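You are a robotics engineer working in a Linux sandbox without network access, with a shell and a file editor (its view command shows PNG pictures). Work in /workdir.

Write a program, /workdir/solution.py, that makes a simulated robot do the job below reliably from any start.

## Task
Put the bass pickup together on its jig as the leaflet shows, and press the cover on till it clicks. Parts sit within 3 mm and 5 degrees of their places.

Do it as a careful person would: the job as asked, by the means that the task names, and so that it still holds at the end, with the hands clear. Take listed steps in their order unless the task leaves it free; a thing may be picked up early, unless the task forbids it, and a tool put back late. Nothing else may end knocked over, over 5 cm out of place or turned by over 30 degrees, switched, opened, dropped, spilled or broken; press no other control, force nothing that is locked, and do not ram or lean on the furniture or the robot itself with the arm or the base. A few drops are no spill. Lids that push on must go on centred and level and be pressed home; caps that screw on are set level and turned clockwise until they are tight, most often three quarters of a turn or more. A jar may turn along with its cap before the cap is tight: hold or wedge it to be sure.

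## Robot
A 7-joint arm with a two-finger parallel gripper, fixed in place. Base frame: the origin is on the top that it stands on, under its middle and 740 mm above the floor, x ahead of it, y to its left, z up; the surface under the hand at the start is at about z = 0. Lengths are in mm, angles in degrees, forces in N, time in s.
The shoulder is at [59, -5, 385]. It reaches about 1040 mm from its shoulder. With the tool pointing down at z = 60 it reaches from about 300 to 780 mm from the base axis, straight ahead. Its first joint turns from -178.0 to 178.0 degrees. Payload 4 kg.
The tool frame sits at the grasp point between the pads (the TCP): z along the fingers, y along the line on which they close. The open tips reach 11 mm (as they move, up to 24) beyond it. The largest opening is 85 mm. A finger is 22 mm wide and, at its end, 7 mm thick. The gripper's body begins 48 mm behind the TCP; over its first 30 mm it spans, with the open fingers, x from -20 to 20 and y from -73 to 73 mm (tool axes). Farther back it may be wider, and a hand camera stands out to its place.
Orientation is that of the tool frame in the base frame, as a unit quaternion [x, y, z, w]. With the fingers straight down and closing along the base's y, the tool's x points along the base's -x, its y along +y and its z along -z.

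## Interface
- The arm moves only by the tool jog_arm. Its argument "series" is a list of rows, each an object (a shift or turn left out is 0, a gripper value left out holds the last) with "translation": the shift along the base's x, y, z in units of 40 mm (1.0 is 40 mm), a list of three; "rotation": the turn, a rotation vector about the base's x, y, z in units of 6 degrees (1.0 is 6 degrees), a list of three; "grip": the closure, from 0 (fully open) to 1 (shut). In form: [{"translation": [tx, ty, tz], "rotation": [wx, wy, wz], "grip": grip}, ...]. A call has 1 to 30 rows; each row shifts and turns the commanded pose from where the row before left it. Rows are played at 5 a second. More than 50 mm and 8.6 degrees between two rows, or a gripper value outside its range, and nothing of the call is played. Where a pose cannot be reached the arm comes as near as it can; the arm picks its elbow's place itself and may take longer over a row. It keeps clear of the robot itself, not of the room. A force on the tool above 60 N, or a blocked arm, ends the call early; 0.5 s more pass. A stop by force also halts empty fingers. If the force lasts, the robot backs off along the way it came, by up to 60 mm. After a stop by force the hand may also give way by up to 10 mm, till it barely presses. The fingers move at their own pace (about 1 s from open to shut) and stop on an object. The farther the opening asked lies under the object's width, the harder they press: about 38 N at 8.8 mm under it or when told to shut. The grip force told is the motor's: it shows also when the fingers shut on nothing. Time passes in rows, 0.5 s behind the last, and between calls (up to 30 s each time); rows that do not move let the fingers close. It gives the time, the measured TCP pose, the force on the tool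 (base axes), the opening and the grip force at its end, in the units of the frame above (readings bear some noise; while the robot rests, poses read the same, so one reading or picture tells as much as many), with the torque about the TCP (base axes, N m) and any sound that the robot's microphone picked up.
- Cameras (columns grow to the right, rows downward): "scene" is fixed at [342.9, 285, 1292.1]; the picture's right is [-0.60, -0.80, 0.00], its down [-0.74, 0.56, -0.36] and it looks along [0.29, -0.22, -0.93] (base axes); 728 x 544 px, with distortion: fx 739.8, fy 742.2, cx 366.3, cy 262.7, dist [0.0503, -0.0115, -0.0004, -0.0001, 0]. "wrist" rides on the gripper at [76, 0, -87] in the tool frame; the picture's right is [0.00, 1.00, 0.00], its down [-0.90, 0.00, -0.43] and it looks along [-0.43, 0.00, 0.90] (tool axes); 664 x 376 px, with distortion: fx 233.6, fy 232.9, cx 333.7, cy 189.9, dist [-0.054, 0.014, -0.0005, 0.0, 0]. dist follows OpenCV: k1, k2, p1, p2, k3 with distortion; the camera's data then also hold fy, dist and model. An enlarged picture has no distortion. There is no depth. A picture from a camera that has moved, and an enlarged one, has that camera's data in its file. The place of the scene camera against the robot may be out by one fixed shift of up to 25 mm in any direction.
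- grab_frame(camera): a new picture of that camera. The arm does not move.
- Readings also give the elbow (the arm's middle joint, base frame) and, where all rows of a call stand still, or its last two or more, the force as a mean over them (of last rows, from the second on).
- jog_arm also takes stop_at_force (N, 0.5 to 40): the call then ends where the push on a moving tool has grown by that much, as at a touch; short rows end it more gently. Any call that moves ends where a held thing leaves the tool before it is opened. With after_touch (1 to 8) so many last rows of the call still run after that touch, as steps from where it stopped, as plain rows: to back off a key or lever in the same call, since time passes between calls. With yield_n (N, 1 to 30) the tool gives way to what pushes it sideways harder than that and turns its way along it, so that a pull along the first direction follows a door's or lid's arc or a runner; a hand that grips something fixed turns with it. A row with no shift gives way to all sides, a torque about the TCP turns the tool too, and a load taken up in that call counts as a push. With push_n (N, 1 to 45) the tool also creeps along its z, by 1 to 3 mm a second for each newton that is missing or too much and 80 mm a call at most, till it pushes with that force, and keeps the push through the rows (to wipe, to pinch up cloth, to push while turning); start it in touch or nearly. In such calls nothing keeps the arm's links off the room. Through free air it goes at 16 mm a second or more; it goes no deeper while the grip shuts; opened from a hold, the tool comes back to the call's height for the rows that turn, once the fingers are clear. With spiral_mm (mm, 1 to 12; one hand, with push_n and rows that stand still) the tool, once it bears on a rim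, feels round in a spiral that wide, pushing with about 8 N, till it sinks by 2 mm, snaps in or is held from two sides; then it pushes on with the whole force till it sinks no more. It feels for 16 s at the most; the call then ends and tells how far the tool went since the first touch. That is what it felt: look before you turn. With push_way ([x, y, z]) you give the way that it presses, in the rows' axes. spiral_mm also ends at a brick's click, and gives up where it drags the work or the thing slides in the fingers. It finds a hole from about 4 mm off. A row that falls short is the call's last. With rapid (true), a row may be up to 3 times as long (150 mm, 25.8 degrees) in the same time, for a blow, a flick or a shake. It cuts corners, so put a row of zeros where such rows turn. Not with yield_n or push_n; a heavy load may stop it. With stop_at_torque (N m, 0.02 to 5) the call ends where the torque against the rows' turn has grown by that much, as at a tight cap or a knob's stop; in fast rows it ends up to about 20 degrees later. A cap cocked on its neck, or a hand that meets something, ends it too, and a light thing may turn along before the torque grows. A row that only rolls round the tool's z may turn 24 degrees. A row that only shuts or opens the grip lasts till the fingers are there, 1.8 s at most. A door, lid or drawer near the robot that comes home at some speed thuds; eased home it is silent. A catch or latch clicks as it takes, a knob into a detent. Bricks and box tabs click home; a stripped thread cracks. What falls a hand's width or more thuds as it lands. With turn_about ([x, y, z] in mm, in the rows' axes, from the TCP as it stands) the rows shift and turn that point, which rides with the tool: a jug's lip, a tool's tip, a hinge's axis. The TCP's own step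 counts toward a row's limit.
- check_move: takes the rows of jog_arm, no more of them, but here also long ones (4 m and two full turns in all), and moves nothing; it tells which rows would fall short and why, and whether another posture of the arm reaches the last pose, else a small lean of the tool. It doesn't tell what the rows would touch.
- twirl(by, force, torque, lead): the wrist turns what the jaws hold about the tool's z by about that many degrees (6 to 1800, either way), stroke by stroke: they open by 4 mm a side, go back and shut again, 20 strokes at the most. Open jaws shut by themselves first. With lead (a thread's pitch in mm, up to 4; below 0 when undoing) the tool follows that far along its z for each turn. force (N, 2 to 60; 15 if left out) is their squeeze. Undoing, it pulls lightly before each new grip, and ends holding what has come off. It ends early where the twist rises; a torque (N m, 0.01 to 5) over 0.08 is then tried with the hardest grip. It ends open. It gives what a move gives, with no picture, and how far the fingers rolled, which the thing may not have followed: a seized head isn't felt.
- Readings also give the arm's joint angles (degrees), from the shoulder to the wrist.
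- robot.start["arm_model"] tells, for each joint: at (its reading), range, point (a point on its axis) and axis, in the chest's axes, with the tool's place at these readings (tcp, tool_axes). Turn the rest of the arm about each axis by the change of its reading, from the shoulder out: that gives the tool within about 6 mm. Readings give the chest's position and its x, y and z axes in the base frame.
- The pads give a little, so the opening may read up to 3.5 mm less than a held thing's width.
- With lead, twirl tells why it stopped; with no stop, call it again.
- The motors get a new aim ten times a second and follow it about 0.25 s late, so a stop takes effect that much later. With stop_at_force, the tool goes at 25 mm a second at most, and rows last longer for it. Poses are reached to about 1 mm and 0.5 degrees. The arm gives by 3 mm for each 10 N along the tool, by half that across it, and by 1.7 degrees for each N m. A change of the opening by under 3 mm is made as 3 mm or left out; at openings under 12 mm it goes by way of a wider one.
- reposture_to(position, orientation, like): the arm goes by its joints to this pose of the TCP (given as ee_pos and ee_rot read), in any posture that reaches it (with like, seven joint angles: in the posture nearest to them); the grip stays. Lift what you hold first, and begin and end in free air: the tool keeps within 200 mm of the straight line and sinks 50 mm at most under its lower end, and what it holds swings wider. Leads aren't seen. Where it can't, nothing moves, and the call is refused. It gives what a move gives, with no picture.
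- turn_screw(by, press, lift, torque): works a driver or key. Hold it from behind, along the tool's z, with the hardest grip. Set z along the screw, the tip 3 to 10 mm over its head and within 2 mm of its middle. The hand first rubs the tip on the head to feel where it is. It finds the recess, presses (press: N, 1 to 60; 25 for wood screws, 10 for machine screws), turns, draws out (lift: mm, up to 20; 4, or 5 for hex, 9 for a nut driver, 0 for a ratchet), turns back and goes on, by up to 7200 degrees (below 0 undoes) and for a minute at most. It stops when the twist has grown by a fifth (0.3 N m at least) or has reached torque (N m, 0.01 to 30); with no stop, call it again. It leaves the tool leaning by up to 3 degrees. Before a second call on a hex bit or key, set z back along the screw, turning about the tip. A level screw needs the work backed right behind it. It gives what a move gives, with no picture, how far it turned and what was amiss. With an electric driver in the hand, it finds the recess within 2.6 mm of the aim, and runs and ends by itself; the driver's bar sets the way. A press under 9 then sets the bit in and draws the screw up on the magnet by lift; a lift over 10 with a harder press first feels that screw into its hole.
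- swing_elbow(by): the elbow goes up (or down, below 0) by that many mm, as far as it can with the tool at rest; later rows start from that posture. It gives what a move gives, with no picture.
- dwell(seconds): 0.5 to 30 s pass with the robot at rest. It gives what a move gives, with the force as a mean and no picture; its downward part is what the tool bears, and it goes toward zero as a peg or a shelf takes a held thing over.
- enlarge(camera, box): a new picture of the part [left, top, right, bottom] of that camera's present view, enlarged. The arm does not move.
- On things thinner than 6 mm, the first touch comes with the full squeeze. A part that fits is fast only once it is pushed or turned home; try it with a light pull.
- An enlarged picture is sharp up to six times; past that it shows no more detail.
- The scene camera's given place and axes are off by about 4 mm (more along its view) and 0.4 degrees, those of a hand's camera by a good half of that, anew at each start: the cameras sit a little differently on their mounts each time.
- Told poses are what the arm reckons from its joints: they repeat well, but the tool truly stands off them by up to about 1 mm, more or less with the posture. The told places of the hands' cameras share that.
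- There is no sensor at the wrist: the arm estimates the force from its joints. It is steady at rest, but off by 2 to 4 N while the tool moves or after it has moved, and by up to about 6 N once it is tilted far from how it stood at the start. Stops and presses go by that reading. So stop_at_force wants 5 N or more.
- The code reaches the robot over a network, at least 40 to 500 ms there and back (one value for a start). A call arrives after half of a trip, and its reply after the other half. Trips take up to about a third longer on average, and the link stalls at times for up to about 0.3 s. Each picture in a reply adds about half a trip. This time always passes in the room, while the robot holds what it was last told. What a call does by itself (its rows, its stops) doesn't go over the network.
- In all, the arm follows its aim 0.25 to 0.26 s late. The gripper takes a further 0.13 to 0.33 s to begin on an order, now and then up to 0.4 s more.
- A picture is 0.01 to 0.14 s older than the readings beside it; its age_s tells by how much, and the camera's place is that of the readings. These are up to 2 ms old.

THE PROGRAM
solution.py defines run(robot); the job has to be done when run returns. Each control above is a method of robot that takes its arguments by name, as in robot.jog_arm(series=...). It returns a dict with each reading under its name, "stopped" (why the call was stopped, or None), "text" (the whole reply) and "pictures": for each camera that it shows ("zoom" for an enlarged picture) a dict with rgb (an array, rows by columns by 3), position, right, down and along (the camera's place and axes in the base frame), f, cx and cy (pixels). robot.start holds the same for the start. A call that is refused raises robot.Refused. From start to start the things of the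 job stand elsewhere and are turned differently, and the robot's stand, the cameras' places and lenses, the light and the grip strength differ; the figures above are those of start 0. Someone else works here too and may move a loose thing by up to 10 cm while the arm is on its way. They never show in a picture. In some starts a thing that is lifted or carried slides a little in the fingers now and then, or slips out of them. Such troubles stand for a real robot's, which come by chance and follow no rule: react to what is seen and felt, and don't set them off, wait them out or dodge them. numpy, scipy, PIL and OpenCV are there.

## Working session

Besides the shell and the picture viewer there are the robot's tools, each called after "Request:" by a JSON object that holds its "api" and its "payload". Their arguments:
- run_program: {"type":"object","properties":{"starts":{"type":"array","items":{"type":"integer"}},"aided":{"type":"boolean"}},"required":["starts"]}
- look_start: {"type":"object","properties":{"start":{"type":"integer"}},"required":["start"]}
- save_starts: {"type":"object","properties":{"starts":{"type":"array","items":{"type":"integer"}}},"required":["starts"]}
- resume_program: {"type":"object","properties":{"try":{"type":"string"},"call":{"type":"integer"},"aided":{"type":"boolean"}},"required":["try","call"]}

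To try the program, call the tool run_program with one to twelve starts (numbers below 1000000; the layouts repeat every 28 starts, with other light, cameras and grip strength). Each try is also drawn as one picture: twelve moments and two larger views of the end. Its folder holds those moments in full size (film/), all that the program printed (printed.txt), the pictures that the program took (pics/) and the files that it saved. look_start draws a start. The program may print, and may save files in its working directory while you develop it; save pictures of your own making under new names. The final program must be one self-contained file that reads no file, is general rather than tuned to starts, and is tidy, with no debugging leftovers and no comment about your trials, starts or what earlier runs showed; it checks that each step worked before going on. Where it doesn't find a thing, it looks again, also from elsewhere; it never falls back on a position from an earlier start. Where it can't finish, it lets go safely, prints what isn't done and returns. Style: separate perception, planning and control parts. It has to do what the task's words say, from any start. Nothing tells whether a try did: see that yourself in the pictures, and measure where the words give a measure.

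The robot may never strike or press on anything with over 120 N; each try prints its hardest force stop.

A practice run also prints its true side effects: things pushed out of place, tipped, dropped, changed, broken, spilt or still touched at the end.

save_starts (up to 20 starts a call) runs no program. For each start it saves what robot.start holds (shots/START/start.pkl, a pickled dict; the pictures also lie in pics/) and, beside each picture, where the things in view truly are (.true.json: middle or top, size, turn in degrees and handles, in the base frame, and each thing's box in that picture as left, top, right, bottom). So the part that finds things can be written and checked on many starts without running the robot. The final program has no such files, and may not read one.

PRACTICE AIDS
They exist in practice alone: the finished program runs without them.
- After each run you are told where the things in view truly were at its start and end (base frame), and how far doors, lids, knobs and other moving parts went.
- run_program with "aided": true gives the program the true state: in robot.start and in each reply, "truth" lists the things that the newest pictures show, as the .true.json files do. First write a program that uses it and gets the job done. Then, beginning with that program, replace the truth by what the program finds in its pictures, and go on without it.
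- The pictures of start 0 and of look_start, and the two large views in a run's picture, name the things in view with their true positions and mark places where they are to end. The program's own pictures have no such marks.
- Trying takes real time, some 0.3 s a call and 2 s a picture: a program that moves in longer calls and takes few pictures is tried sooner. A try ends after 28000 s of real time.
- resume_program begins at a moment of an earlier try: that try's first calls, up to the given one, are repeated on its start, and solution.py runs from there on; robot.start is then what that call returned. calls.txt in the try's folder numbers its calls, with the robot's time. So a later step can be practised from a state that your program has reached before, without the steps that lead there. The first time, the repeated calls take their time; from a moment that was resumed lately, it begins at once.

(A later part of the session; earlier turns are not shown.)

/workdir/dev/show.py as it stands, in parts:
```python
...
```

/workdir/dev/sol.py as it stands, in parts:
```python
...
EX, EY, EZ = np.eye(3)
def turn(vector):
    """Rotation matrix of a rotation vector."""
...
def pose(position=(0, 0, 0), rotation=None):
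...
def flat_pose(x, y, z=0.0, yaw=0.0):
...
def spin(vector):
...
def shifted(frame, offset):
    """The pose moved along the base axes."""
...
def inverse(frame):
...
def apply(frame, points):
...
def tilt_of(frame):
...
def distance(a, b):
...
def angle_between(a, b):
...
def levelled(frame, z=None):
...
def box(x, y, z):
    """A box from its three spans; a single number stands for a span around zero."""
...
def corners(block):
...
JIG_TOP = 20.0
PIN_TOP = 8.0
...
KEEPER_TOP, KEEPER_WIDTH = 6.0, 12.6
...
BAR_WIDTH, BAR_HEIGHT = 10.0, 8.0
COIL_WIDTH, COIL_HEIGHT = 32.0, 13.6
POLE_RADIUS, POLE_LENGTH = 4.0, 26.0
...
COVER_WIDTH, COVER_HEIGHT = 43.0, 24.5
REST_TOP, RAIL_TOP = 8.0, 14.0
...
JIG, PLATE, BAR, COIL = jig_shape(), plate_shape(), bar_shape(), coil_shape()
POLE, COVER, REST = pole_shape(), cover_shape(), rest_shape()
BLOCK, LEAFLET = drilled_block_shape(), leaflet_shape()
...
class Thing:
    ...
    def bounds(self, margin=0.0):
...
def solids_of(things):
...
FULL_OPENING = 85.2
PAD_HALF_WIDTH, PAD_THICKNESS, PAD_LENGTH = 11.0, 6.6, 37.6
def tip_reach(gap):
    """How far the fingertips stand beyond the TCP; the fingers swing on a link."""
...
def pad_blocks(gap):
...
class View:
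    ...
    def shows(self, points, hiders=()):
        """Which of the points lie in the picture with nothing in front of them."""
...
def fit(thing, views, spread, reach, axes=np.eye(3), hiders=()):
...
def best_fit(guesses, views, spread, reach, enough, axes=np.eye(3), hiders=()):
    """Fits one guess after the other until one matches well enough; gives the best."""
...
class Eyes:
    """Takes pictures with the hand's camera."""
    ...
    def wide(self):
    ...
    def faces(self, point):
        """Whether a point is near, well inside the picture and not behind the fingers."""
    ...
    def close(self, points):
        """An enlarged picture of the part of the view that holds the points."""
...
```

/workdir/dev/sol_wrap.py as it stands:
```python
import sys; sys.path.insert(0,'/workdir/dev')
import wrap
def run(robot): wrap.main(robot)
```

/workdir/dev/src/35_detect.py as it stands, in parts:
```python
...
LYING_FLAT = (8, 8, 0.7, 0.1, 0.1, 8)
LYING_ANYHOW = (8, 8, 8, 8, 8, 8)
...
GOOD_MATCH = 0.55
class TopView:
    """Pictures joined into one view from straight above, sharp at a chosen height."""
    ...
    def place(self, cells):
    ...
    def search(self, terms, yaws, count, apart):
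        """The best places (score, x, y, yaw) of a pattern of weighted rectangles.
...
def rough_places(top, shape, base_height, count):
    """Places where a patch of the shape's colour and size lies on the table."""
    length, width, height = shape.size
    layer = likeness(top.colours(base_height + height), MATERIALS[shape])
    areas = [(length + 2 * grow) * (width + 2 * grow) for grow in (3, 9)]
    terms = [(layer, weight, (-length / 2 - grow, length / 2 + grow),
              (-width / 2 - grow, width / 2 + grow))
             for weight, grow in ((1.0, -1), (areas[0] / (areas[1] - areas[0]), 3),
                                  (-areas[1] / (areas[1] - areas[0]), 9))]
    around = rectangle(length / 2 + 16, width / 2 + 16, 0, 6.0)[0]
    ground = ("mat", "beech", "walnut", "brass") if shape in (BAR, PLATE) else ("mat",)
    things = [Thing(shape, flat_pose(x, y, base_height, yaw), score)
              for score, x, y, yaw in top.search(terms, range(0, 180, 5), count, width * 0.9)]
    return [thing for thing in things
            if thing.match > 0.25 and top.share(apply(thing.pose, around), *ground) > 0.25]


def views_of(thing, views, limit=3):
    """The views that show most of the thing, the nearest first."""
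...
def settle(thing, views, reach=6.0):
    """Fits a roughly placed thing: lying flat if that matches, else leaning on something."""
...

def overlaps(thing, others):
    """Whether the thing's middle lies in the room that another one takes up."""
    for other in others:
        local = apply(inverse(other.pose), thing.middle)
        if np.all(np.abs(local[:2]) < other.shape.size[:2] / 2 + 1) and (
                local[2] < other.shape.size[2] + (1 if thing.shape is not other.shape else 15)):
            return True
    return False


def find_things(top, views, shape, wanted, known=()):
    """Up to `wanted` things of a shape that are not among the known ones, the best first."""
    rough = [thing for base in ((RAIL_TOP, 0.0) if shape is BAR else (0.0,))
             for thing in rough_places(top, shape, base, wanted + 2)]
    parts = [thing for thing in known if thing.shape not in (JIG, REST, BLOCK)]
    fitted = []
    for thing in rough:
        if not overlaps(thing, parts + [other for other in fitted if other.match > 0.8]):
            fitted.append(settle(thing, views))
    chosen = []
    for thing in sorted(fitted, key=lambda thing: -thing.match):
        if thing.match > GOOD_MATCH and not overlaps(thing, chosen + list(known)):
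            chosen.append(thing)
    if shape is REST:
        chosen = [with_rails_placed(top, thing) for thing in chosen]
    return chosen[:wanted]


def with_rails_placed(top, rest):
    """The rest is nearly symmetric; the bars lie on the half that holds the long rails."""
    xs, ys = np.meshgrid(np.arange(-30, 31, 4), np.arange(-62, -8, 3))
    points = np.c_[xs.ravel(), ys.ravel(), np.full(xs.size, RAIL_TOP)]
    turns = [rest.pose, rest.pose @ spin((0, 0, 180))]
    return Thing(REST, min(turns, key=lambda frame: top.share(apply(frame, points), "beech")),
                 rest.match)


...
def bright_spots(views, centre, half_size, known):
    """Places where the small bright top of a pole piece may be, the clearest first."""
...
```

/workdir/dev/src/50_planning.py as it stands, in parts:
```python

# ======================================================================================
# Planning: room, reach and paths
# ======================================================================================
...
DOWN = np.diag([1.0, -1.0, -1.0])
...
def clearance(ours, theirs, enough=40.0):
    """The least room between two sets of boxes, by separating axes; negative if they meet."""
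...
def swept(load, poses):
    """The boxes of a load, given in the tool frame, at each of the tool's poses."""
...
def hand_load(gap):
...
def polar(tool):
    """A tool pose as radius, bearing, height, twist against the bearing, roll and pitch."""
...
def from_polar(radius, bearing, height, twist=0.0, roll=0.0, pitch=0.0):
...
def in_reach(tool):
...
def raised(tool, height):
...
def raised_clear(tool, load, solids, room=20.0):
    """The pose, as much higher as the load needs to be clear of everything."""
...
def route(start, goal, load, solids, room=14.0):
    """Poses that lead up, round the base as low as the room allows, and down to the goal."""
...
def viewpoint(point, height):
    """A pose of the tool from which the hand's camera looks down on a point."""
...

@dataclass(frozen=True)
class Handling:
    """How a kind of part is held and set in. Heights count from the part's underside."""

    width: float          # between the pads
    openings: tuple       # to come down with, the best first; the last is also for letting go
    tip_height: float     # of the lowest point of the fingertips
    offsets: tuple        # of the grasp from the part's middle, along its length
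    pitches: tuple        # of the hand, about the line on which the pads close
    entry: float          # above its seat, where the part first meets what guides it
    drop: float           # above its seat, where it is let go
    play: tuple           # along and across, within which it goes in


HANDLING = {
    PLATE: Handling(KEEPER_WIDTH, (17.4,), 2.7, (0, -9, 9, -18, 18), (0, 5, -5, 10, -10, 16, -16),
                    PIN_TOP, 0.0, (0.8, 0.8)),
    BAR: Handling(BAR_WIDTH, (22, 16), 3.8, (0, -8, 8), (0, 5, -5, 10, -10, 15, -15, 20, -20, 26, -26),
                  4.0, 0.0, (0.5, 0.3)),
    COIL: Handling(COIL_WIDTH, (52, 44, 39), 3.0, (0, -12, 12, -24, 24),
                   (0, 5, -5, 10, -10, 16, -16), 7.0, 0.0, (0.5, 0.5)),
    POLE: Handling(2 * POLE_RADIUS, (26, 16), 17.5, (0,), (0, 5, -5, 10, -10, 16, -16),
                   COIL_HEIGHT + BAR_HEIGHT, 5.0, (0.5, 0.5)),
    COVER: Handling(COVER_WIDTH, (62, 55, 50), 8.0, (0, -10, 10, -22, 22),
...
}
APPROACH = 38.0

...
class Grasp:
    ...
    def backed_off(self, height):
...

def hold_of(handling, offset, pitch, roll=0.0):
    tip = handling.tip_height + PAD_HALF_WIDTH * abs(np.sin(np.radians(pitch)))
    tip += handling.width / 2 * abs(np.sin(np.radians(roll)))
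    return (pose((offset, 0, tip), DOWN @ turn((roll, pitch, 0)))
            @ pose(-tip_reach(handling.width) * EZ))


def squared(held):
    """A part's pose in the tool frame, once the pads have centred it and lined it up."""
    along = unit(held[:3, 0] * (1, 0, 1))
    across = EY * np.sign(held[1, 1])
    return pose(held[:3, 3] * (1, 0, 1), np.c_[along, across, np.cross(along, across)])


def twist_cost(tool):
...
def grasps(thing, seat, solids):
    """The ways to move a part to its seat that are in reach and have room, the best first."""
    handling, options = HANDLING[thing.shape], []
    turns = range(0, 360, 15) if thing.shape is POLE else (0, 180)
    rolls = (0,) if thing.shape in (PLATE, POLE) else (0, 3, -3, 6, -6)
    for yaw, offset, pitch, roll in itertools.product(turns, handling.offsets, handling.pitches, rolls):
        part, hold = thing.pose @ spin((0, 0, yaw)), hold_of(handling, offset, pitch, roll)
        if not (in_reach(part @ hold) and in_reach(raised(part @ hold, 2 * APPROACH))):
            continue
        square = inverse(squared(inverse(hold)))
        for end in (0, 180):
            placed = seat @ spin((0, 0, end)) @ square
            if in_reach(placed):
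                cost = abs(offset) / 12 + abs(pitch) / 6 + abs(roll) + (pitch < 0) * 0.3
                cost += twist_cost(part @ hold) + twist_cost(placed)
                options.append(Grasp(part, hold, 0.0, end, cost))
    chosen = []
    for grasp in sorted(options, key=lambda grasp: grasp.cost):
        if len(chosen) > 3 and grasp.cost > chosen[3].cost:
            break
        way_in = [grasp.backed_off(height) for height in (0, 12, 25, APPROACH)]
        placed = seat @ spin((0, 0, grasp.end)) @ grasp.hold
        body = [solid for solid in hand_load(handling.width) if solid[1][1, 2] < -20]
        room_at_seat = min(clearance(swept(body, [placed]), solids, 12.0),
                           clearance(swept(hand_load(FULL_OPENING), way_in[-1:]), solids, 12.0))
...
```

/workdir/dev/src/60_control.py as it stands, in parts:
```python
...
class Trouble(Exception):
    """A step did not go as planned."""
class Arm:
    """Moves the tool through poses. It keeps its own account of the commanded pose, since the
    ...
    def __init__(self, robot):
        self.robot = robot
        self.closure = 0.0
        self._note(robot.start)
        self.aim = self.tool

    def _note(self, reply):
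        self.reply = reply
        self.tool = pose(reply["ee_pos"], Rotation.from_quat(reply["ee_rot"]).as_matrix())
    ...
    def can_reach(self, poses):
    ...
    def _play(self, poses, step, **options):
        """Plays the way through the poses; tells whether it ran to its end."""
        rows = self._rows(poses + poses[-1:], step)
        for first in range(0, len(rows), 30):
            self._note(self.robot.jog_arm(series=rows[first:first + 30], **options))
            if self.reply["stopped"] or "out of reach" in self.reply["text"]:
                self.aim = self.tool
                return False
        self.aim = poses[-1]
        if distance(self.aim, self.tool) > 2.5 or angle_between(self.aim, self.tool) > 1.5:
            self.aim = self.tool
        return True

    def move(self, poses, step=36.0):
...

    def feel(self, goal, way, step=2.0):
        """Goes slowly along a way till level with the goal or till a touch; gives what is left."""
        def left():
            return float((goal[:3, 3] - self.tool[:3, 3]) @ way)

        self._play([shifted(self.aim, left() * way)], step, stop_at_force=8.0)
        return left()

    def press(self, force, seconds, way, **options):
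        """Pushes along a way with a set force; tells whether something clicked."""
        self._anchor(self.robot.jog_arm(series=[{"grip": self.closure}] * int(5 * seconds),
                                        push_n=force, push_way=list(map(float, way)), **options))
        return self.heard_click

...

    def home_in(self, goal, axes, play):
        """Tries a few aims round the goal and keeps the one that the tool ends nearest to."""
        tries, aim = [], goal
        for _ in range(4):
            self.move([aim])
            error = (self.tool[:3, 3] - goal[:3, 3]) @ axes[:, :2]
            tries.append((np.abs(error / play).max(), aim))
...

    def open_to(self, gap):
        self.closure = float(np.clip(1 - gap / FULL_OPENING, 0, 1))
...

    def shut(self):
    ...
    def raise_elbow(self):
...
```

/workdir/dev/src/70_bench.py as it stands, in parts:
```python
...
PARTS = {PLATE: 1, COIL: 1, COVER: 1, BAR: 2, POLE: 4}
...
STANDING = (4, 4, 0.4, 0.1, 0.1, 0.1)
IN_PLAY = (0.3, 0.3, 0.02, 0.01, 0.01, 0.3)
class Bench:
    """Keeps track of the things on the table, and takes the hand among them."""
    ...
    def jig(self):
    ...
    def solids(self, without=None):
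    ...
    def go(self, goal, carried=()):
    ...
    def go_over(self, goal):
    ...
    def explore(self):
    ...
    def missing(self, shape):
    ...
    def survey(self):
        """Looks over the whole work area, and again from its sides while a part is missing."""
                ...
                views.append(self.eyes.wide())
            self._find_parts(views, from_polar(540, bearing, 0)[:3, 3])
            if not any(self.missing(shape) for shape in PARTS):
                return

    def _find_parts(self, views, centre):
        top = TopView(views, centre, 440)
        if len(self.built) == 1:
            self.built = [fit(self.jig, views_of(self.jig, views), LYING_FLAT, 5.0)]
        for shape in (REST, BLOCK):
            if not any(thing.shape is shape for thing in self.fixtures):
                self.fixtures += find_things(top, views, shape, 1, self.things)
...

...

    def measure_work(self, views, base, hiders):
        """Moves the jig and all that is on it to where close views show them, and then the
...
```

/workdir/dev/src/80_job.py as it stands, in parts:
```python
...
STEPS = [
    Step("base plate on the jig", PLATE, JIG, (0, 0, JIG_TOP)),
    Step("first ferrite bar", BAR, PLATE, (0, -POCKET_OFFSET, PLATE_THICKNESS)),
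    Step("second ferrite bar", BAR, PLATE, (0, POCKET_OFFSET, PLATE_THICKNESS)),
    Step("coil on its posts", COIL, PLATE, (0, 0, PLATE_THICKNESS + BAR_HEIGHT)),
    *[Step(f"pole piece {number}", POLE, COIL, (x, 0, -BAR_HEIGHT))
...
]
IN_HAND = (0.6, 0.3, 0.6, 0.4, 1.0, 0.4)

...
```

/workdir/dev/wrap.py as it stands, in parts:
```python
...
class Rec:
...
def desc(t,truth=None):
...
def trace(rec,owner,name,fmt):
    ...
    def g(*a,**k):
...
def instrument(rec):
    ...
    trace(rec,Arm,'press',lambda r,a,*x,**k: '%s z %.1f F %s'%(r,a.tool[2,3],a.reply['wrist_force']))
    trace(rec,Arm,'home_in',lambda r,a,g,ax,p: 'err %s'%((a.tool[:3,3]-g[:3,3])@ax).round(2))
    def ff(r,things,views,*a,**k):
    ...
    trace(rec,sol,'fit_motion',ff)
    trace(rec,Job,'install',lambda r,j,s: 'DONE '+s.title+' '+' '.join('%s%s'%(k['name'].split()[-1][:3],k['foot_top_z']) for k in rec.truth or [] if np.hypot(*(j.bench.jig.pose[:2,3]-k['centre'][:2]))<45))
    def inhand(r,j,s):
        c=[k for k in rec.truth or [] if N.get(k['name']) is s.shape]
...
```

```bash
cd /workdir/dev/src; python3 - <<'E'
import re
def sub(f,a,b):
    s=open(f).read(); assert s.count(a)==1,(f,a,s.count(a)); open(f,'w').write(s.replace(a,b))
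def between(f,a,b,new):
    s=open(f).read(); i=s.index(a); j=s.index(b,i) if b else len(s); open(f,'w').write(s[:i]+new+s[j:])
# control
between('60_control.py','    def feel(','    def press(','''    def home_in(self, goal, up, play):
        """Comes down to a pose in stages, and takes out the error that each stage shows.

        The motors pass over very small changes, so each correction rides on a longer move.
        """
        self.lag = np.zeros(3)
        for gains in ((1.0, 0.5), (0.4, 0.4), (0.3, 0.3)):
            self.move([shifted(goal, 7.0 * up - self.lag) @ spin((0, 0, 1.6))])
            for height, gain in zip((3.5, 0.0), gains):
                self.move([shifted(goal, height * up - self.lag)])
                error = self.tool[:3, 3] - goal[:3, 3] - height * up
                self.lag += gain * error
            if np.linalg.norm(np.cross(error, up)) < play:
                return

    def feel(self, goal, up, step=3.0):
        """After homing in, goes slowly down to the goal or till a touch; gives what is left."""
        self._play([shifted(goal, -self.lag)], step, stop_at_force=8.0)
        return float((self.tool[:3, 3] - goal[:3, 3]) @ up)

''')
between('60_control.py','    def home_in(self, goal, axes, play)','    def open_to','')
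sub('60_control.py','''        self.aim = self.tool

    def _note''','''        self.aim = self.tool
        self.lag = np.zeros(3)

    def _note''')
sub('60_control.py','''            if self.reply["stopped"] or "out of reach" in self.reply["text"]:
                self.aim = self.tool
''','''            if self.reply["stopped"] or "out of reach" in self.reply["text"]:
                self.aim = self.tool
                if "left the tool" in self.reply["text"]:
                    raise Trouble("the part slipped out of the fingers")
''')
# planning
between('50_planning.py','@dataclass(frozen=True)\nclass Handling','APPROACH = 38','''@dataclass(frozen=True)
class Handling:
    """How a kind of part is held and set in. Heights count from the part's underside."""

    width: float          # between the pads
    openings: tuple       # to come down with, the best first; the last is also for letting go
    tip_heights: tuple    # of the fingertips on the part, the best first
    offsets: tuple        # of the grasp from the part's middle, along its length
    entry: float          # above its seat, where the part first meets what guides it
    ledge: float          # above its seat, what the fingertips come down on
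    play: float           # sideways, within which it is aimed


HANDLING = {
    PLATE: Handling(KEEPER_WIDTH, (17.4,), (2.5,), (0, -9, 9, -18, 18), PIN_TOP, 0.0, 0.8),
    BAR: Handling(BAR_WIDTH, (22, 16), (4.1, 5.0), (0, -8, 8), 4.0, 4.0, 0.35),
    COIL: Handling(COIL_WIDTH, (52, 44, 39), (3.0, 7.0), (0, -12, 12, -24, 24), 7.0, 0.0, 0.5),
    POLE: Handling(2 * POLE_RADIUS, (26, 16), (18.5,), (0,), COIL_HEIGHT + BAR_HEIGHT,
                   COIL_HEIGHT + BAR_HEIGHT, 0.4),
    COVER: Handling(COVER_WIDTH, (62, 55, 50), (8.0, 15.0), (0, -10, 10, -22, 22), POLE_LENGTH, 0.0, 0.5),
}
PITCHES = (0, 5, -5, 10, -10, 15, -15, 20, -20, 26, -26)
''')
between('50_planning.py','def hold_of','def squared','''def hold_of(shape, height, offset, pitch, roll=0.0):
    """The tool in a part's frame, with no corner of a pad on the part lower than the height."""
    width = HANDLING[shape].width
    height += min(PAD_HALF_WIDTH, shape.size[0] / 2) * abs(np.sin(np.radians(pitch)))
    height += width / 2 * abs(np.sin(np.radians(roll)))
    return pose((offset, 0, height), DOWN @ turn((roll, pitch, 0))) @ pose(-tip_reach(width) * EZ)


def tip_height(held):
    """How high above the underside of a held part the fingertips end."""
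    pads = np.vstack([corners(block) for block in pad_blocks(HANDLING[held.shape].width)])
    return float(apply(inverse(held.pose), pads)[:, 2].min())


''')
sub('50_planning.py','''    for yaw, offset, pitch, roll in itertools.product(turns, handling.offsets, handling.pitches, rolls):
        part, hold = thing.pose @ spin((0, 0, yaw)), hold_of(handling, offset, pitch, roll)
''','''    for yaw, height, offset, pitch, roll in itertools.product(
            turns, handling.tip_heights, handling.offsets, PITCHES, rolls):
        part, hold = thing.pose @ spin((0, 0, yaw)), hold_of(thing.shape, height, offset, pitch, roll)
''')
sub('50_planning.py','''                cost += twist_cost(part @ hold) + twist_cost(placed)
''','''                cost += twist_cost(part @ hold) + twist_cost(placed)
                cost += 2.0 * handling.tip_heights.index(height)
''')
sub('50_planning.py','''# ======================================================================================
# Planning: grasps''','''def side_views(tool, load, solids, reach=55.0):
    """Poses to the left and right of the tool's, from which its camera sees depth."""
    poses = []
    for side in (-1, 1):
        for shift, rise in itertools.product((reach, 0.6 * reach), (5, 20, 35)):
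            aside = raised(tool @ pose(side * shift * EY), rise)
            if in_reach(aside) and clearance(swept(load, [aside]), solids) > 14:
                poses.append(aside)
                break
    return poses


# ======================================================================================
# Planning: grasps''')
# detect
between('35_detect.py','def overlaps','def with_rails_placed','''def overlaps(thing, others):
    """Whether the thing's middle lies in the room that another one takes up."""
    for other in others:
        local = apply(inverse(other.pose), thing.middle)
        low, high = other.shape.blocks[0]
        twin = 8.0 * (thing.shape is other.shape)
        if np.all(local[:2] > low[:2] - 1) and np.all(local < high + (1, 1, 1 + twin)):
            return True
    return False


def find_things(top, views, shape, wanted, known=(), levels=(0.0,)):
    """Up to `wanted` things of a shape that are not among the known ones, the best first."""
    rough = [thing for level in levels for thing in rough_places(top, shape, level, wanted + 2)]
    parts = [thing for thing in known if thing.shape not in (JIG, REST, BLOCK, PLATE)]
    fitted = []
    for thing in rough:
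        if not overlaps(thing, parts + [other for other in fitted if other.match > 0.8]):
            fitted.append(settle(thing, views))
    chosen = []
    for thing in sorted(fitted, key=lambda thing: -thing.match):
        if thing.match > GOOD_MATCH and not overlaps(thing, chosen + list(known)):
            chosen.append(thing)
    if shape is REST:
        chosen = [with_rails_placed(top, thing) for thing in chosen]
    return chosen[:wanted]


''')
sub('35_detect.py','''    ground = ("mat", "beech", "walnut", "brass") if shape in (BAR, PLATE) else ("mat",)
''','''    raised_up = shape in (BAR, PLATE) or base_height > 0
    ground = ("mat", "beech", "walnut", "brass") if raised_up else ("mat",)
''')
# bench
between('70_bench.py','    def _find_parts','    def measure_work','''    def search(self, place):
        """Looks for what is missing round a place, and then on the whole table."""
        radius, bearing = polar(pose(place))[:2]
        around = place * (1, 1, 0) + corners(box(60, 60, (0, 40)))
        views = []
        for side in (-1, 1, 0):
            aside = from_polar(radius, bearing + np.degrees(side * 80 / radius), 0)
            self.go_over(viewpoint(aside[:3, 3], 160))
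            views += [self.eyes.wide(), self.eyes.close(around)]
        self._find_parts(views, place, 190)
        if any(self.missing(shape) for shape in PARTS):
            self.survey()

    def _find_parts(self, views, centre, half_size):
        top = TopView(views, centre, half_size)
        for shape in (REST, BLOCK):
            if not any(thing.shape is shape for thing in self.fixtures):
                self.fixtures += find_things(top, views, shape, 1, self.things)
        work = TopView(views, self.jig.middle, 130)
        on_work = {JIG_TOP} | {round(thing.bounds()[:, 2].max()) for thing in self.built}
        for shape in (PLATE, COIL, COVER, BAR):
            for area, levels in ((top, (RAIL_TOP, 0.0) if shape is BAR else (0.0,)), (work, on_work)):
                if self.missing(shape):
                    self.loose += find_things(area, views, shape, self.missing(shape), self.things, levels)
        if self.missing(POLE):
            self._find_poles(views, centre, half_size - 20)

    def _find_poles(self, views, centre, half_size):
        for spot in bright_spots(views, centre, half_size, self.things)[:10]:
            if self.missing(POLE) and not overlaps(spot, self.things):
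                if not self.eyes.faces(spot.middle):
                    self.go_over(viewpoint(spot.middle, 170))
                pole = fit(spot, [self.eyes.close(spot.bounds(12))], STANDING, 4.0)
                if pole.match > 0.4:
                    self.loose.append(pole)

    def look_round(self, points, tool):
        """Close views of the points from both sides of a pose, and last from the pose itself."""
        sides = side_views(tool, hand_load(self.arm.gap), self.solids())
        views = []
        for station in sorted(sides, key=lambda side: distance(side, self.arm.aim)) + [tool]:
            self.go(station)
            views.append(self.eyes.close(points))
        return views

    def look_again(self, part, tool):
        """Measures a loose part from close by; gives None if it is no longer there."""
        views, others = self.look_round(part.bounds(10), tool), self.solids(without=part)
        if part.shape is POLE:
            seen = fit(part, views, (4, 4, 1.5, 0.1, 0.1, 0.1), 4.0, hiders=others)
        else:
            flat = Thing(part.shape, levelled(part.pose))
            seen = best_fit([part, flat], views, LYING_ANYHOW, 4.0, 0.85, hiders=others)
            flat = fit(Thing(part.shape, levelled(seen.pose)), views, LYING_FLAT, 1.5, hiders=others)
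            seen = flat if tilt_of(seen.pose) < 1.5 and flat.match > seen.match - 0.04 else seen
        latest = fit(seen, views[-1:], IN_PLAY, 1.0, hiders=others)
        return seen if min(seen.match, latest.match + 0.1) > GOOD_MATCH else None

''')
sub('70_bench.py','''            self._find_parts(views, from_polar(540, bearing, 0)[:3, 3])
''','''            if len(self.built) == 1:
                self.built = [fit(self.jig, views_of(self.jig, views), LYING_FLAT, 5.0)]
            self._find_parts(views, from_polar(540, bearing, 0)[:3, 3], 440)
''')
between('80_job.py','IN_HAND = ',None,'''IN_HAND = (0.5, 0.3, 0.3, 0.4, 1.0, 0.4)
ATTEMPTS = 8


class Job:
    def __init__(self, robot):
        self.arm = Arm(robot)
        self.eyes = Eyes(robot, self.arm)
        self.bench = Bench(self.arm, self.eyes)
        self.held = None     # the part in the hand, with its pose in the tool frame
        self.to_do = list(STEPS)

    def base(self, step):
        return next(thing for thing in self.bench.built if thing.shape is step.base)

    def seat(self, step):
        return self.base(step).pose @ pose(step.place)

    def assemble(self):
        self.bench.explore()
        while self.to_do:
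            self.install(self.to_do[0])
            self.to_do.pop(0)
        self.arm.move([raised(self.arm.aim, 120)])

    def install(self, step):
        for _ in range(ATTEMPTS):
            try:
                self.set_in(step, self.fetch(step))
            except Trouble as trouble:
                print(f"{step.title}: {trouble}; trying again")
            part = self.let_go()
            if part and distance(part.pose, self.seat(step)) < 60 and self.check(step):
                return
            if self.bench.missing(step.shape):
                self.bench.search((part.pose if part else self.arm.tool)[:3, 3])
        raise Trouble("it did not go into its place")

    def choose(self, step):
        options = [(grasp, part) for part in self.bench.loose if part.shape is step.shape
                   for grasp in grasps(part, self.seat(step), self.bench.solids(without=part))[:4]]
        for grasp, part in sorted(options, key=lambda option: option[0].cost):
            way = route(self.arm.aim, grasp.backed_off(APPROACH), hand_load(FULL_OPENING),
                        self.bench.solids())
            if self.arm.can_reach(way[1:-3:max(len(way) // 8, 1)] + way[-2:] + [grasp.tool]):
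                return grasp, part
        raise Trouble(f"no way to take a {step.shape.name}")

    def fetch(self, step):
        arm, bench, handling = self.arm, self.bench, HANDLING[step.shape]
        for _ in range(4):
            arm.raise_elbow()
            grasp, part = self.choose(step)
            seen = bench.look_again(part, grasp.backed_off(APPROACH))
            if seen is None:
                bench.loose.remove(part)
                bench.search(part.middle)
                continue
            motion = seen.pose @ inverse(part.pose)
            moved = distance(seen.pose, part.pose) > 4 or angle_between(seen.pose, part.pose) > 6
            part.pose, grasp.part = seen.pose, motion @ grasp.part
            if not moved:
                break
        else:
            raise Trouble(f"the {step.shape.name} could not be found")
        arm.open_to(grasp.opening)
        up = grasp.part[:3, 2]
        arm.home_in(grasp.backed_off(step.shape.size[2] - handling.tip_heights[0] + 5), up, 0.7)
        if arm.feel(grasp.tool, up) > 2.0:
            raise Trouble("the fingers met something on their way down")
        arm.shut()
        self.held = Thing(step.shape, squared(inverse(arm.tool) @ grasp.part))
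        bench.loose.remove(part)
        if not handling.width - 4 < arm.gap < handling.width + 2:
            raise Trouble(f"the fingers did not close on the {step.shape.name}")
        arm.move([raised(arm.aim, 32)], step=12.0)
        return grasp.end

    def look_at_hold(self, step):
        """Measures the part in the hand and the work under it in the same pictures."""
        part = Thing(step.shape, self.arm.tool @ self.held.pose)
        both = np.vstack([part.bounds(8), Thing(step.shape, self.seat(step)).bounds(8)])
        near = both[apply(inverse(self.arm.tool), both)[:, 0] > 0]
        near = np.vstack([near + 14 * self.arm.tool[:3, 0], near - 18 * self.arm.tool[:3, 0]])
        views = [self.eyes.close(np.vstack([both, self.base(step).bounds()])), self.eyes.close(near)]
        tool = views[0].tool
        part = fit(Thing(step.shape, tool @ self.held.pose), views, IN_HAND, 3.0, tool[:3, :3])
        if part.shape is not POLE:
            self.held = Thing(part.shape, inverse(tool) @ part.pose, part.match)
        self.bench.measure_work(views, self.base(step), part.solids)

    def set_in(self, step, end):
        arm, handling = self.arm, HANDLING[step.shape]

        def tool_at(height):
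            return self.seat(step) @ flat_pose(0, 0, height, end) @ inverse(self.held.pose)

        self.bench.go(tool_at(handling.entry + 8), self.held.solids)
        for _ in range(3):
            self.look_at_hold(step)
            arm.home_in(tool_at(handling.entry + 2.5), EZ, handling.play)
            lowest = max(handling.ledge - tip_height(self.held), 0.0)
            left = arm.feel(tool_at(lowest - 1.5), EZ) - 1.5
            if step.shape is COVER and left < 7:
                arm.press(30, 3, -EZ)
                return
            if left < 1.3:
                return
            arm.move([raised(arm.aim, tool_at(handling.entry + 8)[2, 3] - arm.tool[2, 3])], step=10.0)
        raise Trouble(f"the {step.shape.name} does not go in")

    def let_go(self):
        """Opens the hand and takes it up; gives the part where the hand had it last."""
        part, self.held = self.held and Thing(self.held.shape, self.arm.tool @ self.held.pose), None
        if part:
            self.arm.open_to(HANDLING[part.shape].openings[-1])
        self.arm.move([raised(self.arm.aim, 38)], step=12.0)
        self.arm.open_to(FULL_OPENING)
        return part

    def check(self, step):
        """Looks whether the part sits in its place. If it lies askew there, it counts as loose."""
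        bench, part = self.bench, Thing(step.shape, self.seat(step))
        station = self.arm.aim
        if distance(station, part.pose) > 110:
            station = viewpoint(part.middle, part.pose[2, 3] + 80)
        bench.loose.append(part)
        station = raised_clear(station, hand_load(FULL_OPENING), bench.solids(), 10.0)
        views = bench.look_round(np.vstack([part.bounds(14), self.base(step).bounds()]), station)
        bench.loose.remove(part)
        bench.measure_work(views, self.base(step), part.solids)
        seat, hiders = self.seat(step), solids_of(bench.built)
        spread = (0.5, 0.5, 4, 0.1, 0.1, 0.1) if step.shape is POLE else (2, 2, 2, 2, 2, 2)
        part = fit(Thing(step.shape, seat), views, spread, 4.0, seat[:3, :3], hiders)
        off = np.abs(part.bounds() - Thing(step.shape, seat).bounds()).max(0)
        if part.match > GOOD_MATCH and off[2] < 1.2 and np.hypot(*off[:2]) < 2.0:
            bench.built.append(Thing(step.shape, levelled(part.pose, seat[2, 3])))
            return True
        if part.match > 0.7:
            bench.loose.append(part)
        return False


def run(robot):
    job = Job(robot)
    job.assemble()
''')
E
cd ..; python3 - <<'E'
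s=open('wrap.py').read()
s=s.replace("""lambda r,a,g,ax,p: 'err %s'%((a.tool[:3,3]-g[:3,3])@ax).round(2))""","""lambda r,a,g,ax,p: 'err %s lag %s'%((a.tool[:3,3]-g[:3,3]).round(1),a.lag.round(1)))""")
s=s.replace("""    def inhand(""","""    trace(rec,Job,'check',lambda r,j,s: '%s '%r+' '.join('%s%s'%(k['name'].split()[-1][:3],k['foot_top_z']) for k in rec.truth or [] if np.hypot(*(j.bench.jig.pose[:2,3]-k['centre'][:2]))<45))
    trace(rec,Bench,'search',lambda r,b,p: '%s -> '%p.round()+'; '.join(desc(t,rec.truth) for t in b.loose if np.linalg.norm(t.middle-p)<110))
    def inhand(""")
s=s.replace("""    trace(rec,Job,'install',lambda r,j,s: 'DONE '+s.title+' '+' '.join('%s%s'%(k['name'].split()[-1][:3],k['foot_top_z']) for k in rec.truth or [] if np.hypot(*(j.bench.jig.pose[:2,3]-k['centre'][:2]))<45))
""","""    trace(rec,Job,'install',lambda r,j,s: 'DONE '+s.title)
""")
open('wrap.py','w').write(s)
E
python3 build.py; python3 -c "import wrap"; cp sol_wrap.py ../solution.py
```

```text
(no output)
```

Request:
{"api": "run_program", "payload": {"starts": [6,2], "aided": true}}

```text
start 6: the program ran to its end; ended at 1218 s after 854 calls; force stops 0; side effects: none; picture: runs/015_start6/film.png
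truly, at the start (base frame, mm): pickup base plate middle [727.0, 35.0, 13.0], turned -27.0 degrees; ferrite bar middle [840.0, 31.0, 18.0], turned 179.0 degrees; ferrite bar middle [840.0, 71.0, 18.0], turned 179.0 degrees; pole piece middle [440.0, 133.0, 13.0], turned 135.0 degrees; pole piece middle [328.0, -73.0, 13.0], turned 177.0 degrees; pole piece middle [516.0, -10.0, 13.0], turned -22.0 degrees; pole piece middle [608.0, 132.0, 13.0], turned 100.0 degrees; wound coil middle [635.0, 27.0, 7.0], turned -110.0 degrees; pickup cover middle [425.0, -66.0, 12.0], turned -63.0 degrees; drilled block middle [465.0, 75.0, 7.0], turned 180.0 degrees; parts rest middle [839.0, 16.0, 8.0], turned 179.0 degrees; leaflet middle [699.0, -302.0, 133.0], turned -170.0 degrees
truly, at the end (base frame, mm): pickup base plate middle [645.0, -90.0, 29.0], turned 0.0 degrees; ferrite bar middle [648.0, -102.0, 28.0], turned -179.0 degrees; ferrite bar middle [644.0, -102.0, 37.0], turned -179.0 degrees; pole piece middle [440.0, 133.0, 13.0], turned 135.0 degrees; pole piece middle [328.0, -73.0, 13.0], turned 177.0 degrees; pole piece middle [516.0, -10.0, 13.0], turned -22.0 degrees; pole piece middle [608.0, 132.0, 13.0], turned 100.0 degrees; wound coil middle [635.0, 27.0, 7.0], turned -110.0 degrees; pickup cover middle [425.0, -66.0, 12.0], turned -63.0 degrees; drilled block middle [465.0, 75.0, 7.0], turned 180.0 degrees; black pickup middle [105.0, -175.0, 13.0], turned -178.0 degrees; cream pickup middle [25.0, -170.0, 13.0], turned 175.0 degrees
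first ferrite bar: the part slipped out of the fingers; trying again
first ferrite bar: the ferrite bar does not go in; trying again
first ferrite bar: the ferrite bar could not be found; trying again
first ferrite bar: the ferrite bar does not go in; trying again
first ferrite bar: the ferrite bar does not go in; trying again
first ferrite bar: the ferrite bar does not go in; trying again
first ferrite bar: the ferrite bar does not go in; trying again
CRASH

start 2: the program ran to its end; ended at 285 s after 189 calls; force stops 0; side effects: none; picture: runs/015_start2/film.png
truly, at the start (base frame, mm): pickup base plate middle [688.0, 2.0, 9.0], turned 128.0 degrees; ferrite bar middle [835.0, 26.0, 18.0], turned -174.0 degrees; ferrite bar middle [831.0, 66.0, 18.0], turned -174.0 degrees; pole piece middle [393.0, 28.0, 13.0], turned -28.0 degrees; pole piece middle [556.0, 66.0, 13.0], turned -69.0 degrees; pole piece middle [509.0, -192.0, 13.0], turned -126.0 degrees; pole piece middle [421.0, -208.0, 13.0], turned 153.0 degrees; wound coil middle [584.0, -36.0, 7.0], turned 167.0 degrees; pickup cover middle [383.0, -119.0, 12.0], turned 170.0 degrees; leaflet middle [684.0, -345.0, 133.0], turned -174.0 degrees; drilled block middle [482.0, 58.0, 7.0], turned 173.0 degrees
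truly, at the end (base frame, mm): pickup base plate middle [645.0, -140.0, 29.0], turned -180.0 degrees; ferrite bar middle [645.0, -152.0, 26.0], turned -180.0 degrees; ferrite bar middle [644.0, -128.0, 27.0], turned -180.0 degrees; pole piece middle [393.0, 28.0, 13.0], turned -28.0 degrees; pole piece middle [556.0, 66.0, 13.0], turned -69.0 degrees; pole piece middle [509.0, -192.0, 13.0], turned -126.0 degrees; pole piece middle [421.0, -208.0, 13.0], turned 153.0 degrees; wound coil middle [584.0, -36.0, 7.0], turned 167.0 degrees; pickup cover middle [383.0, -119.0, 12.0], turned 170.0 degrees; leaflet middle [684.0, -345.0, 133.0], turned -174.0 degrees; parts rest middle [837.0, 11.0, 8.0], turned -174.0 degrees; drilled block middle [482.0, 58.0, 7.0], turned 173.0 degrees
second ferrite bar: the ferrite bar does not go in; trying again
second ferrite bar: no way to take a ferrite bar; trying again
second ferrite bar: no way to take a ferrite bar; trying again
second ferrite bar: no way to take a ferrite bar; trying again
second ferrite bar: no way to take a ferrite bar; trying again
second ferrite bar: no way to take a ferrite bar; trying again
second ferrite bar: no way to take a ferrite bar; trying again
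second ferrite bar: no way to take a ferrite bar; trying again
CRASH
```

```bash
cd /workdir; cut -c1-170 runs/015_start2/log.txt | head -52 | tail -46; echo; cut -c1-200 runs/015_start6/log.txt | sed -n '7,48p'
```

```text
 24    50 choose base plate on the jig cost 1.8 open 17 polar [627.   0.  27. -52.   0.   0.] hold [ 0.  0. 27.]
 30    60 fit_motion plate*1 m0.97 d[-0.04 -0.3   0.04] r[-0.1  0.3 -0.2]
 30    60 fit_motion plate*1 m0.94 d[0.   0.01 0.04] r[ 0.  0. -0.]
 30    60 fit_motion plate*1 m0.99 d[ 0.05 -0.05  0.  ] r[0. 0. 0.]
 30    60 look_again base plate [687.4   1.6  -0.1] yaw 128.0 tilt 0.0 m0.94 | err [-0.6 -0.4 -6.1] y0.0 t0 foot [0.0, 17.0] moved 0.3
 35    68 home_in err [0.3 0.4 0.8] lag [ 0.5  0.4 -0.3]
 36    69 feel -0.1 off [ 0.1  0.1 -0.1] F [-1.0, -0.7, 1.4] gap 17.5
 38    72 shut gap 12.9 force 32.0
 42    78 fit_motion plate*1 m0.94 d[ 0.06 -0.03 -0.13] r[-0.   0.4  0. ]
 42    78 fit_motion jig*1 m1.00 d[-0.44 -0.89 -0.21] r[-0.   0.1 -0. ]
 42    78 look_at_hold held [-0.09 -0.03 26.98] r[-0.   0.2  0. ] truth: dxy [-1.2  0.5] foot 35.0 vs [36.0, 53.0] tilt 0
 45    82 home_in err [-0.3 -0.2  0.1] lag [ 1.   0.2 -0.2]
 46    84 feel 2.1 off [ 0.5 -0.3  2.1] F [-1.6, 0.7, 5.5] gap 12.9
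 57   100 fit_motion jig*1 m0.99 d[ 0.11 -0.04  0.66] r[ 0.  -0.1  0. ]
 57   100 fit_motion plate*1 m0.97 d[ 0.32 -0.26  0.09] r[-0.  -0.1  0.1]
 57   100 check True pla[20.0, 37.0]
 57   100 install DONE base plate on the jig
 58   100 choose first ferrite bar cost 3.2 open 22 polar [777.   2.  43.   5.  -0.  14.] hold [ 1.7  0.  30.6]
 64   110 fit_motion e bar*1 m0.97 d[-0.38 -1.2   1.85] r[ 0.8 -1.  -0.8]
 64   110 fit_motion e bar*1 m0.97 d[-0.02 -0.05 -0.02] r[ 0. -0. -0.]
 64   110 fit_motion e bar*1 m0.98 d[ 0.09  0.04 -0.  ] r[ 0. -0. -0.]
 64   110 look_again ferrite bar [834.7  25.2  14. ] yaw 5.9 tilt 0.0 m0.97 | err [-0.3 -0.8 -0. ] y-0.1 t0 foot [14.0, 22.0] moved 2.2
 69   117 home_in err [ 0.3 -0.4  0.1] lag [ 0.7 -0.1 -0.3]
 70   119 feel 0.2 off [0.1 0.  0.2] F [-0.5, -1.3, 1.2] gap 21.7
 72   122 shut gap 9.9 force 31.7
 76   127 fit_motion e bar*1 m0.95 d[0.05 0.21 0.05] r[-0.1  0.6  0.3]
 76   127 fit_motion plate*2 m0.95 d[-0.15  0.1  -0.23] r[ 0.1  0.  -0.1]
 76   127 fit_motion plate*1 m0.95 d[-0.  0.  0.] r[-0.  -0.  -0.1]
 76   127 look_at_hold held [-9.59  0.21 29.27] r[ -0.  -14.6   0.3] truth: dxy [-1.3  0.6] foot 33.9 vs [34.0, 42.0] tilt 1
 82   135 home_in err [ 0.1  0.  -0.6] lag [ 0.7  0.5 -0.2]
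 83   137 feel 1.7 off [ 0.4 -0.1  1.7] F [-1.0, -1.4, 3.5] gap 9.9
 94   152 fit_motion plate*2 m0.91 d[-0.79  0.47 -0.39] r[-0.6 -0.1  0. ]
 94   152 fit_motion plate*1 m0.94 d[-0.01  0.21  0.  ] r[-0.   0.   0.1]
 94   152 fit_motion e bar*1 m0.88 d[ 0.84 -0.46  0.69] r[ 1.7 -0.4  0.1]
 94   152 check True pla[20.0, 37.0] bar[22.0, 30.0]
 94   152 install DONE first ferrite bar
 95   152 choose second ferrite bar cost 3.2 open 22 polar [776.   5.  43.   1.   5.  14.] hold [ 1.7  0.  30.6]
101   163 fit_motion e bar*1 m0.92 d[-0.51 -1.07  1.45] r[-0.5 -1.5 -1.3]
101   163 fit_motion e bar*1 m0.89 d[-0.09 -0.22 -0.35] r[ 0.  -0.   0.2]
101   163 fit_motion e bar*1 m1.00 d[ 0.03 -0.08 -0.  ] r[-0. -0.  0.]
101   163 look_again ferrite bar [830.5  65.4  13.9] yaw 5.6 tilt 4.7 m0.92 | err [-0.5 -0.9 -0.1] y-0.4 t0 foot [14.0, 22.0] moved 1.9
109   174 home_in err [-0.3  0.5 -0.3] lag [ 0.2  0.6 -0.3]
110   175 feel -0.1 off [ 0.3  0.  -0.1] F [0.4, 0.9, 0.9] gap 21.7
112   178 shut gap 9.9 force 31.4
116   183 fit_motion e bar*1 m0.82 d[ 0.02 -0.05 -0.04] r[-0.   0.3  0.1]
116   183 fit_motion e bar*3 m0.77 d[-0.   -0.18 -0.35] r[-0.2 -0.  -0.3]

 24    47 choose base plate on the jig cost 0.0 open 17 polar [667.   3.  32. -30.   6.   4.] hold [ 0.  0. 27.]
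 30    57 fit_motion plate*1 m0.84 d[-0.63 -0.74 -0.24] r[-3.5  2.3  0.1]
 30    57 fit_motion plate*1 m0.85 d[-0.96 -0.91 -0.26] r[-0.4 -4.1  0.4]
 30    57 fit_motion plate*1 m0.50 d[-1.05  0.64 -0.29] r[0.  0.  0.4]
 30    57 fit_motion plate*1 m0.81 d[0.02 0.06 0.  ] r[0.  0.  0.1]
 30    57 look_again base plate [728.1  35.3   5. ] yaw 153.4 tilt 4.1 m0.84 | err [ 0.9  0.4 -5. ] y0.4 t4 foot [0.0, 27.0] moved 1.2
 35    63 home_in err [-0.1 -0.1  0.2] lag [ 1.3  0.4 -0.2]
 36    65 feel 0.0 off [-0.5 -0.1 -0. ] F [-2.7, -0.8, 0.1] gap 16.7
 38    67 shut gap 12.9 force 42.9
 42    72 fit_motion plate*1 m0.86 d[-0.33 -0.05 -0.15] r[0.  0.3 0. ]
 42    72 fit_motion jig*1 m0.96 d[-0.87 -0.91  0.38] r[-0.  0. -0.]
 42    72 look_at_hold held [ 0.03 -0.05 26.85] r[0.  0.1 0. ] truth: dxy [-0.2  0.4] foot 35.5 vs [35.0, 53.0] tilt 0
 45    75 home_in err [ 0.1 -0.3  0.4] lag [ 0.6  0.4 -0.2]
 46    77 feel 1.3 off [-0.   0.   1.3] F [-1.9, -0.4, 3.6] gap 12.9
 57    90 fit_motion jig*1 m0.99 d[-0.01  0.09  0.05] r[ 0.  -0.1  0. ]
 57    90 fit_motion plate*1 m0.90 d[ 0.46 -0.1   0.01] r[ 0.1 -0.3 -0.3]
 57    90 check True pla[20.0, 37.0]
 57    90 install DONE base plate on the jig
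 58    90 choose first ferrite bar cost 2.4 open 22 polar [769.   2.  44.  -3.  -0.  10.] hold [-12.3   0.   30.1]
 64    99 fit_motion e bar*1 m0.96 d[-1.02 -0.2   0.16] r[ 2.5 -0.5 -0.5]
 64    99 fit_motion e bar*1 m0.96 d[-0.04 -0.24 -0.15] r[ 0. -0.  0.]
 64    99 fit_motion e bar*1 m0.92 d[0.01 0.01 0.  ] r[0. 0. 0.]
 64    99 look_again ferrite bar [839.6  31.1  14.2] yaw -0.7 tilt 2.5 m0.96 | err [-0.4 -0.   0.2] y0.3 t0 foot [14.0, 22.0] moved 1.0
 72   109 home_in err [0.6 0.4 0.1] lag [1.  0.1 0.2]
 73   110 feel 0.3 off [-0.3  0.1  0.3] F [-1.1, -1.0, 0.9] gap 22.4
 75   113 shut gap 9.9 force 42.9
 77   116 EVENT jog_arm {} | stopped in row 8: the held thing left the tool; the commande | ee_pos: [702.9, -65.7, 85.2] ; finger_gap: 0.0
 91   131 search [716. -65.  55.] -> ferrite bar [733.6 -27.8   0.2] yaw 42.2 tilt 0.0 m0.59 | err [-0.4 -0.8 -0.8] y0.2 t90 foot [0.0, 10.0]
 92   131 choose first ferrite bar cost 0.4 open 22 polar [674.  -2.  29.  45.   0.   0.] hold [ 0.   0.  28.6]
 98   142 fit_motion e bar*1 m0.63 d[-0.75 -0.8  -1.19] r[-0.4  2.5  0.6]
 98   142 fit_motion e bar*1 m0.63 d[-0.75 -0.8  -1.19] r[-0.3  2.5  0.6]
 98   142 fit_motion e bar*1 m0.63 d[-0.11 -0.23  0.01] r[-0.   0.  -0.4]
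 98   142 fit_motion e bar*1 m0.60 d[ 0.22 -0.22  0.  ] r[-0.   0.  -0.2]
 98   142 look_again ferrite bar [732.7 -28.7  -1. ] yaw 42.8 tilt 2.5 m0.63 | err [-1.2 -1.6 -2. ] y0.8 t90 foot [0.0, 10.0] moved 1.7
103   148 home_in err [-0.3 -0.3  0.3] lag [-0.3  0.4 -0. ]
104   150 feel -0.5 off [ 0.4 -0.6 -0.5] F [-0.9, -0.1, 0.7] gap 22.1
106   152 shut gap 8.2 force 42.6
110   157 fit_motion e bar*1 m0.75 d[-0.07  0.22 -0.15] r[-0.  -1.6  0.2]
110   157 fit_motion plate*2 m0.90 d[-0.38  0.04 -0.01] r[ 0.  -0.1 -0. ]
110   157 fit_motion plate*1 m0.86 d[0.06 0.01 0.  ] r[ 0.  -0.  -0.1]
110   157 look_at_hold held [-0.14  0.22 28.29] r[-0.  -1.6  0.2] truth: dxy [-1.1  0.7] foot 33.3 vs [34.0, 46.0] tilt 89
119   167 home_in err [0.1 0.1 0.5] lag [-0.2 -0.2 -0.2]
```

```bash
cd /workdir; cut -c1-190 runs/015_start2/log.txt | sed -n '53,85p'; python3 dev/show.py 015_start2 97 99 101 90 92 94
```

```text
116   183 fit_motion plate*1 m0.94 d[ 0.06 -0.07  0.  ] r[-0.  -0.   0.1]
116   183 look_at_hold held [-10.01  -0.05  29.26] r[ -0.  -14.8   0.1] truth: dxy [-0.6 -0.4] foot 32.7 vs [32.0, 42.0] tilt 6
119   188 home_in err [-0.1 -0.1 -0.4] lag [0.5 1.1 0.1]
120   190 EVENT jog_arm {'stop_at_force': 8.0} | stopped in row 4: the force on the tool changed by as much a | ee_pos: [646.4, -127.9, 56.0] ; finger_gap: 9.9
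120   190 feel 5.7 off [0.8 0.1 5.7] F [-0.4, -1.3, 1.2] gap 9.9
123   191 fit_motion e bar*1 m0.57 d[1.29 0.01 0.21] r[ 0.  -0.6 -0. ]
123   191 fit_motion e bar*3 m0.82 d[-0.26 -0.11 -0.03] r[-0.2  0.   0. ]
123   191 fit_motion plate*1 m0.98 d[ 0.1  -0.05  0.  ] r[-0.  -0.   0.1]
123   191 look_at_hold held [-8.76 -0.03 29.47] r[  0.  -15.3   0. ] truth: dxy [0.3 0.3] foot 32.3 vs [32.0, 42.0] tilt 7
129   199 home_in err [-0.1 -0.2  0.3] lag [-0.4  0.  -0.4]
130   201 EVENT jog_arm {'stop_at_force': 8.0} | stopped in row 4: the force on the tool changed by as much a | ee_pos: [644.4, -128.0, 56.2] ; finger_gap: 9.9
130   201 feel 6.1 off [ 0.6 -0.1  6.1] F [-0.4, -1.7, 0.4] gap 9.9
133   202 fit_motion e bar*1 m0.87 d[-1.22  0.03 -0.28] r[-0.1  0.5  0.1]
133   202 fit_motion e bar*3 m0.84 d[ 0.02 -0.1  -0.01] r[-0.2  0.   0.1]
133   202 fit_motion plate*1 m0.94 d[ 0.04 -0.02  0.  ] r[-0. -0.  0.]
133   202 look_at_hold held [-9.95 -0.   29.2 ] r[ -0.  -14.9   0.2] truth: dxy [-1.7  0.3] foot 32.1 vs [32.0, 41.0] tilt 6
139   210 home_in err [ 0.   0.2 -0.2] lag [ 0.1 -0.  -0.3]
140   212 feel 2.9 off [0.7 0.3 2.9] F [-0.5, 0.1, 4.1] gap 9.9
152   229 fit_motion e bar*3 m0.86 d[ 0.07 -0.01  0.89] r[ 0.1 -0.   0.3]
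152   229 fit_motion plate*1 m0.90 d[ 0.14 -0.06  0.  ] r[0. 0. 0.]
152   229 fit_motion e bar*1 m0.56 d[0.31 0.15 1.7 ] r[-0.   2.1  0.8]
152   229 check False pla[20.0, 37.0] bar[22.0, 30.0] bar[22.0, 33.0]
161   239 fit_motion e bar*1 m0.47 d[ 1.03 -0.25  0.13] r[ 0. -0.  0.]
161   239 fit_motion e bar*1 m0.54 d[2.27 0.28 7.06] r[-10.4  10.7   0.5]
161   239 fit_motion e bar*1 m0.66 d[0.14 0.31 2.78] r[-7.9  9.9 -0.6]
161   239 fit_motion e bar*1 m0.61 d[-0.56  0.75  1.31] r[-10.9   4.4   2. ]
161   239 fit_motion e bar*1 m0.65 d[-1.35  0.69 -1.77] r[-7.8 13.6 -1. ]
161   239 fit_motion e bar*1 m0.70 d[-2.4   1.02 -2.94] r[-11.2   1.6   3.4]
161   239 fit_motion e bar*1 m0.62 d[-2.15  1.   -3.79] r[-10.1   9.8   0.9]
161   239 fit_motion e bar*1 m0.74 d[-0.69  0.88 -1.8 ] r[-13.8   2.    5. ]
161   239 fit_motion e bar*1 m0.74 d[-0.69  0.88 -1.8 ] r[-13.8   2.    5. ]
161   239 fit_motion e bar*1 m0.75 d[-0.06  0.61 -1.21] r[-13.2   5.6   2.7]
161   239 fit_motion e bar*1 m0.71 d[-1.13  0.95 -1.88] r[-12.5  -2.    6.4]
```

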